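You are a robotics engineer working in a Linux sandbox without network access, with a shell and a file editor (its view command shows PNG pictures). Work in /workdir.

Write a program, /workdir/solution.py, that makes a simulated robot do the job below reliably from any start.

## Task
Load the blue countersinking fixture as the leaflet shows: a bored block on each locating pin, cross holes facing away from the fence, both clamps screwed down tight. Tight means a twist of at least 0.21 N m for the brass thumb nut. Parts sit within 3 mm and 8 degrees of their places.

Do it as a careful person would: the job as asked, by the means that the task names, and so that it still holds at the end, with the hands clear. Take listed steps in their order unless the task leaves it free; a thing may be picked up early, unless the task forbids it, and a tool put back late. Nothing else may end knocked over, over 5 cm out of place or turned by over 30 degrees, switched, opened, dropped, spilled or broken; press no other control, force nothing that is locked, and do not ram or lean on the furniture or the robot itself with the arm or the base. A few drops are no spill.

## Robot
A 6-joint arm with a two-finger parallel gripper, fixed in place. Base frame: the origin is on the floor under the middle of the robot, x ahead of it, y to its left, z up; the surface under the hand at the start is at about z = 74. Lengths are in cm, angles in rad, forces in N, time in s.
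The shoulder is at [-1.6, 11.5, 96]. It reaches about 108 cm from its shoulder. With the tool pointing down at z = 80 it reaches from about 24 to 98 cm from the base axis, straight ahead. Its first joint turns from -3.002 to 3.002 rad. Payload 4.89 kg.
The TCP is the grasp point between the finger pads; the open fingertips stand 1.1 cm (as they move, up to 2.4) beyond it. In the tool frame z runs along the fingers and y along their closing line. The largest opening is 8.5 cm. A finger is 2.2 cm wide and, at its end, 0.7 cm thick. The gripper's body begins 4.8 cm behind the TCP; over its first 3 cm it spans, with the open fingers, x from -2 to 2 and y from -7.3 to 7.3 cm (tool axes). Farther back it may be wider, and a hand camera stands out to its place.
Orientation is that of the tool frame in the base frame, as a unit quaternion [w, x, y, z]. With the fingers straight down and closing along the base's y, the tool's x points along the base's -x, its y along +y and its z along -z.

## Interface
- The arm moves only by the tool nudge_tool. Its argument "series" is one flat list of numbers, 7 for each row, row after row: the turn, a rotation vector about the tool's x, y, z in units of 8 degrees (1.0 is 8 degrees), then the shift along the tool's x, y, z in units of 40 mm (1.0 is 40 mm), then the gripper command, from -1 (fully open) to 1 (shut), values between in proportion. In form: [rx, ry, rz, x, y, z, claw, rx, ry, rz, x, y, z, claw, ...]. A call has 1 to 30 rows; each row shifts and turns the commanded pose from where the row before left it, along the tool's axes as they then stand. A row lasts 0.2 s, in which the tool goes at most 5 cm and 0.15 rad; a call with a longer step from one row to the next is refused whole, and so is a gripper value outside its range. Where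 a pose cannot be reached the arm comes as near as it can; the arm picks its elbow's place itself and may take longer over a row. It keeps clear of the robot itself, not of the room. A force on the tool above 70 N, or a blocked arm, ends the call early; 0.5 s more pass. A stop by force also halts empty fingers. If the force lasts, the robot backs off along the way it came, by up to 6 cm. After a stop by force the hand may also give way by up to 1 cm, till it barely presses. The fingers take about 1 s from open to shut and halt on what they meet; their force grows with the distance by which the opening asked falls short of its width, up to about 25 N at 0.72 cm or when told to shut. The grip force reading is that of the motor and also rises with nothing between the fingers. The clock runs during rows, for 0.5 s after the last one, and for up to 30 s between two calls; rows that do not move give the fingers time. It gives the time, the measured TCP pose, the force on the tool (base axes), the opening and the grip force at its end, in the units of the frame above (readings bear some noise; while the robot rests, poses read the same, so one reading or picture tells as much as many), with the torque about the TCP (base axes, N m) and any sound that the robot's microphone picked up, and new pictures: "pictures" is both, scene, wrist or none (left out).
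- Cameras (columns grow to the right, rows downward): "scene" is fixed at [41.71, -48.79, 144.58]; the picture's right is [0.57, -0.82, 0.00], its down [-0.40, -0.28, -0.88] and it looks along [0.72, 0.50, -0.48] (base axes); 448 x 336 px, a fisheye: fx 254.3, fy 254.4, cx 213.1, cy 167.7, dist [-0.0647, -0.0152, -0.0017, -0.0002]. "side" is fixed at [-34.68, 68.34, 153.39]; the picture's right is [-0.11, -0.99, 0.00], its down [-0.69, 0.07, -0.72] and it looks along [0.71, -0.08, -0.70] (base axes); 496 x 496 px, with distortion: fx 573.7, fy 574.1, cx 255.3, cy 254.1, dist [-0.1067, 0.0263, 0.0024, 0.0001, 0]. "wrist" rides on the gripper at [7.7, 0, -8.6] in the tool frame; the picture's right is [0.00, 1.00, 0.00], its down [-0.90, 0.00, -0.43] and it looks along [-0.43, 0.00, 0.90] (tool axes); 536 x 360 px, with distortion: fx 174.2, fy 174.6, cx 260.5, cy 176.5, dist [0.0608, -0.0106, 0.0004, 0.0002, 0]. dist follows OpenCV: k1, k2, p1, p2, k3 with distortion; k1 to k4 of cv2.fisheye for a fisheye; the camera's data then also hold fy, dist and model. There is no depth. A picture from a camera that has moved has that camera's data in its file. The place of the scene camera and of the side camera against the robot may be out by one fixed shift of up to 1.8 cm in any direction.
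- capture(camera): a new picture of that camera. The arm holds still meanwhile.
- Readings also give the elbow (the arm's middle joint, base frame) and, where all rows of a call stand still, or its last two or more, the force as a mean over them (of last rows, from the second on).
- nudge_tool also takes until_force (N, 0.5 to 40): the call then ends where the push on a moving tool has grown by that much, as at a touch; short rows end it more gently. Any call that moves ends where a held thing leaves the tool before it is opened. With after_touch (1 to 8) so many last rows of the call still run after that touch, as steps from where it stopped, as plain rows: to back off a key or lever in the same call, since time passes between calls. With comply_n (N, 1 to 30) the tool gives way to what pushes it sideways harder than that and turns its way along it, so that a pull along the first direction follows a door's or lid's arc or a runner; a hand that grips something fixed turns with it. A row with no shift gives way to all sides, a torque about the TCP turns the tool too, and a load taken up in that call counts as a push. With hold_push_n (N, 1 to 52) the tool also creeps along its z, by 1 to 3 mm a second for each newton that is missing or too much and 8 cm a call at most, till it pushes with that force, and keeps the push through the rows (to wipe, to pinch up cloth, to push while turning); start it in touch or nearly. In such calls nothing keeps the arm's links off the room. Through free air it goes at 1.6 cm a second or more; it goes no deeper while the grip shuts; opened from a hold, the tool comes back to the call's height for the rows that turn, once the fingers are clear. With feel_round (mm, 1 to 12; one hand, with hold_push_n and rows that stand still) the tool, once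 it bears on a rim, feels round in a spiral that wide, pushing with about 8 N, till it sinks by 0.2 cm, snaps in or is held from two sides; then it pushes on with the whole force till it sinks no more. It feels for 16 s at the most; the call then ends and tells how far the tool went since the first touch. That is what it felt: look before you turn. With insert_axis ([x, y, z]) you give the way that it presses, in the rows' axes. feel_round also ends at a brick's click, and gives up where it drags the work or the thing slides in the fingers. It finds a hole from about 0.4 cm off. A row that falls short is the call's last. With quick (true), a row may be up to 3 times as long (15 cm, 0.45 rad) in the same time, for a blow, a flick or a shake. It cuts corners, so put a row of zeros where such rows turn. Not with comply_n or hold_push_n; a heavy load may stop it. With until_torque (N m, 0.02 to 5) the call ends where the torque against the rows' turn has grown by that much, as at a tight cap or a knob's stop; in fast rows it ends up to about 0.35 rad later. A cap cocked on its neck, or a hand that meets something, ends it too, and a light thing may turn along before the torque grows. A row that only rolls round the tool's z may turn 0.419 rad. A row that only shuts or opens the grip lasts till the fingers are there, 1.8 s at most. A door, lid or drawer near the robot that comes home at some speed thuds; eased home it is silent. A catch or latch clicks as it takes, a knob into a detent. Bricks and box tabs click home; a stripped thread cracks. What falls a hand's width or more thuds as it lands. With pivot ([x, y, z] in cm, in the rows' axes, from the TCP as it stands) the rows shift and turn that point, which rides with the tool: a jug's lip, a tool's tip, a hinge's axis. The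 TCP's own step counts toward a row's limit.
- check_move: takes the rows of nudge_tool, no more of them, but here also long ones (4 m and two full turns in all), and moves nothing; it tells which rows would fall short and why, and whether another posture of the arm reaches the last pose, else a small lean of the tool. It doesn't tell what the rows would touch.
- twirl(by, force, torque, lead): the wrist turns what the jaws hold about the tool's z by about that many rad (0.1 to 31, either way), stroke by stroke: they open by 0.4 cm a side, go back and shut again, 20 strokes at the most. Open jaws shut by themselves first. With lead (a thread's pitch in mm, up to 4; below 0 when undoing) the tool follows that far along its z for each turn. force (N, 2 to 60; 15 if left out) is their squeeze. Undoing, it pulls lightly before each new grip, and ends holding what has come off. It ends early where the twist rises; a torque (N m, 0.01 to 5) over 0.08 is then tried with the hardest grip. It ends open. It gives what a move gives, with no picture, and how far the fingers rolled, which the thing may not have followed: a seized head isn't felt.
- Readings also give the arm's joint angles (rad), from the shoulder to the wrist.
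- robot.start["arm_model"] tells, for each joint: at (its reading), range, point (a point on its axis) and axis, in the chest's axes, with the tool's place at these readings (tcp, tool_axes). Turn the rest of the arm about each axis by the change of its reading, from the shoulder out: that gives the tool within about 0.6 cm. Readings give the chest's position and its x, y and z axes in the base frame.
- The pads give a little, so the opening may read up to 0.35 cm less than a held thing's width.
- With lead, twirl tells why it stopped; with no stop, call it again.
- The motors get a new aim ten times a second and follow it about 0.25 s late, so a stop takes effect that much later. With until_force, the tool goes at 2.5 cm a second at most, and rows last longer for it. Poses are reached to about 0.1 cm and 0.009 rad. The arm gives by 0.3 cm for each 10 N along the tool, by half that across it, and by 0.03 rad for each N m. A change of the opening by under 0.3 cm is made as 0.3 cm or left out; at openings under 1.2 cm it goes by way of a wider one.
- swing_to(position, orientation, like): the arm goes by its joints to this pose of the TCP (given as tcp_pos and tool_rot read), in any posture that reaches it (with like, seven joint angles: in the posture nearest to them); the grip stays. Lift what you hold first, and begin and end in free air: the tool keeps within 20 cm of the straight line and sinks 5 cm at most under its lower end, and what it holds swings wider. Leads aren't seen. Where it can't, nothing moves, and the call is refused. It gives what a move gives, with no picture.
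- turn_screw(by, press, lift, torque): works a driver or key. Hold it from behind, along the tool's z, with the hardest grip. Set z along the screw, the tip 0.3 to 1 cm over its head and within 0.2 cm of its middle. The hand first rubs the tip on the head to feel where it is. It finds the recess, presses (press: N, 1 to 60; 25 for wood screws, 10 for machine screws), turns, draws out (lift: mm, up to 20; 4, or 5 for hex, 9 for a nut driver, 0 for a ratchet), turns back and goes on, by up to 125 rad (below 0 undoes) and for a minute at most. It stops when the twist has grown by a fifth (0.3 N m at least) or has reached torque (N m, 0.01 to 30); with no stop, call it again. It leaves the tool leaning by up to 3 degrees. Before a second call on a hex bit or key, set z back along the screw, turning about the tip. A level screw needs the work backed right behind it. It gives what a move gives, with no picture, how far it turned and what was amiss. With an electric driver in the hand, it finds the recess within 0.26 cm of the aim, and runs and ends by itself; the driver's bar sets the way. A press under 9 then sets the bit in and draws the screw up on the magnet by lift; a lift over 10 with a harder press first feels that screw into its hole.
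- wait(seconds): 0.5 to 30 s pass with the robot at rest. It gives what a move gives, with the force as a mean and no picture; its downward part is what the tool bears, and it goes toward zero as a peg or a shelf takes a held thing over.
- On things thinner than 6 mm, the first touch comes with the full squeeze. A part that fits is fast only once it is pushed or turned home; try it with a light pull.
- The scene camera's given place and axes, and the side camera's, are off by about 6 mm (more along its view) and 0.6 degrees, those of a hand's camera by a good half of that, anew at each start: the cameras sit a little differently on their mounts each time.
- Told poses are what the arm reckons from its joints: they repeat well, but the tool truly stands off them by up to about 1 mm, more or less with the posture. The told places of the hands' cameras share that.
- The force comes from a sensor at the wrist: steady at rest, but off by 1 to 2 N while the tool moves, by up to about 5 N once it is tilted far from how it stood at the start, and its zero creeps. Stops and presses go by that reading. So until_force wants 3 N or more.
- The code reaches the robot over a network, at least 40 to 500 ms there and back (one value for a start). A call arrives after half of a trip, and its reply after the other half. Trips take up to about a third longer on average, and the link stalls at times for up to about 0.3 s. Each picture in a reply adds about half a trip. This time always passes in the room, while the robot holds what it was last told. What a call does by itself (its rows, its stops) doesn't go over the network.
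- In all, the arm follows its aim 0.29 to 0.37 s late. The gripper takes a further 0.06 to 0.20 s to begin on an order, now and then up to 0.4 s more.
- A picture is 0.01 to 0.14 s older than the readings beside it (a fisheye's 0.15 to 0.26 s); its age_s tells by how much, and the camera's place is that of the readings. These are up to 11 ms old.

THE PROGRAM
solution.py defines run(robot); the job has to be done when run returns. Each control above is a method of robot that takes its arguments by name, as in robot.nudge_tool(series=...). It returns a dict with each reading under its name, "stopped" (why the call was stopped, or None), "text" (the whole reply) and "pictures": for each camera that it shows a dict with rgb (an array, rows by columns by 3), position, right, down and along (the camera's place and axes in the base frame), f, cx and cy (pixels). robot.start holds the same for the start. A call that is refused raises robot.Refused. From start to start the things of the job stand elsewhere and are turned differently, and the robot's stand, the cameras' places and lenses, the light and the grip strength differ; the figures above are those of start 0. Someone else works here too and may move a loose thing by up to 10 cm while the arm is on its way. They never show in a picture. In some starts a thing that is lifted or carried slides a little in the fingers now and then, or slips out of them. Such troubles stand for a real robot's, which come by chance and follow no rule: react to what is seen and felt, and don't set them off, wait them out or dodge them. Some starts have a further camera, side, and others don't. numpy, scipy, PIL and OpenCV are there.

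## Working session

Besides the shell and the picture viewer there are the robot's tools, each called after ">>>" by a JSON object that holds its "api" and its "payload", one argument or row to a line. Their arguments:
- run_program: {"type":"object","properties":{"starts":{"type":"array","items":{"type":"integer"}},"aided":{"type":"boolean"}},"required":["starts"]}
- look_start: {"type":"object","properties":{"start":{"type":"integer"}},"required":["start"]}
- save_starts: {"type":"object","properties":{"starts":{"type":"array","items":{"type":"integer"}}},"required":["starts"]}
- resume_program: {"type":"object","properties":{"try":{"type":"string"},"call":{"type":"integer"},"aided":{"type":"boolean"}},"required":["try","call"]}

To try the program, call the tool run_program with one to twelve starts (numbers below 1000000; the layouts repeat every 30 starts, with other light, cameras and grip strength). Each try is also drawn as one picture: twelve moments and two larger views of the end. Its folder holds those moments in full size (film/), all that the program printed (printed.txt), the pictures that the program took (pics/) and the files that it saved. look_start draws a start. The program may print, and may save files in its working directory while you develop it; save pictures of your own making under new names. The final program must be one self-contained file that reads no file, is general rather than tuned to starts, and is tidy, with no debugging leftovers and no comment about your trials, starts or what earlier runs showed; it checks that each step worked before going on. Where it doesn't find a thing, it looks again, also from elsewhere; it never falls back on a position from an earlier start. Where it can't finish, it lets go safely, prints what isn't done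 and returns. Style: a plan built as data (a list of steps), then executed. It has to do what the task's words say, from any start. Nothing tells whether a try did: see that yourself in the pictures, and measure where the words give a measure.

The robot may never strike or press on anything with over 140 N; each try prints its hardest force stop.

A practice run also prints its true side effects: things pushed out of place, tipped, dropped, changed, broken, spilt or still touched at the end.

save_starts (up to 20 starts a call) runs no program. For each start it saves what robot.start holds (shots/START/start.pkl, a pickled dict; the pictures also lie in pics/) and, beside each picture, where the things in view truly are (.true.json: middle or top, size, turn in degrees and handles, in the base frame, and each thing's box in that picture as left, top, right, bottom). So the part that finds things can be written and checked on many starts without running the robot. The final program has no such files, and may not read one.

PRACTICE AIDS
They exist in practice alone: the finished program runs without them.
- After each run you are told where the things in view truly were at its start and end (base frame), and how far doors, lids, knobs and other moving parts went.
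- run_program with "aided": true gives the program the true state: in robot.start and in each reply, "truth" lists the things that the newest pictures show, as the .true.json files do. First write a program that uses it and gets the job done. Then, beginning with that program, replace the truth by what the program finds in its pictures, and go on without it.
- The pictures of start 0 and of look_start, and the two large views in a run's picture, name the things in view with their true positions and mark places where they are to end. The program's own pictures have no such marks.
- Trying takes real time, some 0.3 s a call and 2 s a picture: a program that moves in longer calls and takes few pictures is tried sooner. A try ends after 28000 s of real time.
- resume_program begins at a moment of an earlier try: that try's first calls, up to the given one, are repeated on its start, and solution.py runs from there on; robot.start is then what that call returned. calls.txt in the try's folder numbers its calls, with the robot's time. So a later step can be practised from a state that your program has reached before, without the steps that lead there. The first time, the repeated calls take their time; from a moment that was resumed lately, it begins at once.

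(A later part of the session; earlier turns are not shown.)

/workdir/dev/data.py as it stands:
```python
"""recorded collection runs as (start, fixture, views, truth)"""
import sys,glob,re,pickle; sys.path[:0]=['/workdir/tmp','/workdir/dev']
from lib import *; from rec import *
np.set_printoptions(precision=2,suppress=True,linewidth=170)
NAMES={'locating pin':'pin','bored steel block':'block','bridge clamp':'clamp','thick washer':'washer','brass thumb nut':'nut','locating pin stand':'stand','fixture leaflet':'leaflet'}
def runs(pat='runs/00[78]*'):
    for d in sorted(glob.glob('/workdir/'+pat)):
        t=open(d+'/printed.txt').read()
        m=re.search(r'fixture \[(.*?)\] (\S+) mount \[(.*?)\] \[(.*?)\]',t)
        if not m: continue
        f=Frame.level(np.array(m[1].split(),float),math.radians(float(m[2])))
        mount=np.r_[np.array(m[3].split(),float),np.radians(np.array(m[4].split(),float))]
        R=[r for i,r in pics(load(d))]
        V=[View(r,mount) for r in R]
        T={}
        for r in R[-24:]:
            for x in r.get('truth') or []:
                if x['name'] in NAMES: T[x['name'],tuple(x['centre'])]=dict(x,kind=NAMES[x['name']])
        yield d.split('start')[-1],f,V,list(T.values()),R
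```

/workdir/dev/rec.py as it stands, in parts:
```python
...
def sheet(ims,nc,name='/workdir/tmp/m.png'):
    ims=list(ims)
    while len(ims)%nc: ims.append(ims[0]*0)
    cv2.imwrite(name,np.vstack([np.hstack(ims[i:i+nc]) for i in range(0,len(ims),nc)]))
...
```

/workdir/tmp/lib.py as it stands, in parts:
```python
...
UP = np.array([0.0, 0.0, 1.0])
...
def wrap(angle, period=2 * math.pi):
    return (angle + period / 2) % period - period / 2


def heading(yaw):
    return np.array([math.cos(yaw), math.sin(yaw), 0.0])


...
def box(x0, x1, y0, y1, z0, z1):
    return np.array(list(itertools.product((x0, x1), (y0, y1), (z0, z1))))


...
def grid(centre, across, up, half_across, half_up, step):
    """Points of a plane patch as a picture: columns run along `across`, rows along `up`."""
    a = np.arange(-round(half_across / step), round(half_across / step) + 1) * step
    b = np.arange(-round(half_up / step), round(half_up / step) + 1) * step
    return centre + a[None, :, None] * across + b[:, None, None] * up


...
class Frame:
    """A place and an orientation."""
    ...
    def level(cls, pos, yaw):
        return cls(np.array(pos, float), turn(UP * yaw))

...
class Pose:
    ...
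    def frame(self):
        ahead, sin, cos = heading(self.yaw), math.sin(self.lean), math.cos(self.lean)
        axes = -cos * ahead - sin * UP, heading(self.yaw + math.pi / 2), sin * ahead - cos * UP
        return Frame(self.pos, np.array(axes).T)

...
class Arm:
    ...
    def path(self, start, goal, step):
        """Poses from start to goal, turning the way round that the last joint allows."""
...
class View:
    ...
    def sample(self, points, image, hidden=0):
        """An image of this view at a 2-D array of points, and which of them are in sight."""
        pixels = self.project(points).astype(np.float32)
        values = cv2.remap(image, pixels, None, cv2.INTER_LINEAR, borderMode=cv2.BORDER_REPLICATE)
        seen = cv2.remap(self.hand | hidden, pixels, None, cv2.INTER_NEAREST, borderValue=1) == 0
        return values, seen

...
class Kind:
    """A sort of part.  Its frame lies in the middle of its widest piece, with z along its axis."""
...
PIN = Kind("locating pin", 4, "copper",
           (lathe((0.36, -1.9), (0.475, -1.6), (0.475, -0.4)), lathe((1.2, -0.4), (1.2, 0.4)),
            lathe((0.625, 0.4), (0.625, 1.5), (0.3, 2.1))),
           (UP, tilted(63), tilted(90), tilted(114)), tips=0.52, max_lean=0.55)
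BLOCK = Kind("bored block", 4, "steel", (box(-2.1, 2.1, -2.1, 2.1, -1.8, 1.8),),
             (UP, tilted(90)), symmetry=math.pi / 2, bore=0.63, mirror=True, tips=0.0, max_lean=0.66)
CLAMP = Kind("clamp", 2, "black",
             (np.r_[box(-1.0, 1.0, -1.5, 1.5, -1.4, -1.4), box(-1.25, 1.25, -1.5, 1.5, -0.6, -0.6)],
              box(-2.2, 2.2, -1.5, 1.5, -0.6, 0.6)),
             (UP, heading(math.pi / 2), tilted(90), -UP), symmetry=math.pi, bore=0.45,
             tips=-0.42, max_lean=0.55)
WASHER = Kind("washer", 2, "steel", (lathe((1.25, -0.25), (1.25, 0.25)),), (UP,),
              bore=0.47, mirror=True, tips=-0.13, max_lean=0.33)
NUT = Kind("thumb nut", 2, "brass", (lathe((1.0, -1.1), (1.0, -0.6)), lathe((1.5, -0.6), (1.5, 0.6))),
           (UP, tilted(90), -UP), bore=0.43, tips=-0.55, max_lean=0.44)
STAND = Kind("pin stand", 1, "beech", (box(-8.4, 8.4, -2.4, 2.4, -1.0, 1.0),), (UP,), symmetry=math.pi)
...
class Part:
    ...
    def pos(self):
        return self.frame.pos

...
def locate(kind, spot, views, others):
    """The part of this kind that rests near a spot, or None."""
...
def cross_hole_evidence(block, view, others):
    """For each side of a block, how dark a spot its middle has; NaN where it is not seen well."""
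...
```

```bash
cd /workdir; cat > tmp/t8.py <<'E'
import sys,time; sys.path.insert(0,'/workdir/dev')
from data import *
K=dict(pin=PIN,block=BLOCK,clamp=CLAMP,washer=WASHER,nut=NUT,stand=STAND)
FIX=Kind("fixture",1,"blue",(box(-14,14,-4,4,0,2.2),box(-14,14,2.25,3.45,2.2,4),box(-15.8,15.8,-1.2,1.2,0,0.8)),(UP,))
A=[];B=[]
for s,f,V,T,R in runs():
    fx=[Part(FIX,f)]
    for t in T:
        if t['kind']!='block': continue
        p=locate(BLOCK,np.r_[t['centre'][:2],f.pos[2]],V[-24:-18],fx)
        true=round(wrap(math.radians(t['yaw']-90)-p.frame.yaw)/(math.pi/2))%4
        oth=fx+[Part(K[u['kind']],Frame.level(u['centre'],math.radians(u['yaw']))) for u in T if u is not t and u['kind']!='leaflet']
        for v in V[-24:]:
            ev=cross_hole_evidence(p,v,oth)
            for k in np.nonzero(np.isfinite(ev))[0]:
                n=p.frame.rot@heading(k*math.pi/2); m=p.pos+2.1*n
                im=v.sample(grid(m,np.cross(UP,n),-UP,2.4,2.4,0.04),v.rgb)[0][...,::-1].astype(np.uint8).copy()
                sg=v.camera.pos-m
                cv2.putText(im,f"{ev[k]:.2f} {np.linalg.norm(sg):.0f} {sg@n/np.linalg.norm(sg):.2f}",(2,12),0,0.4,(0,0,255),1)
                (A if k==true else B).append((ev[k],im))
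A.sort(key=lambda x:x[0]); B.sort(key=lambda x:-x[0])
sheet([a[1] for a in A[:30]]+[b[1] for b in B[:10]],10)
E
python3 tmp/t8.py
```

```text
(no output)
```

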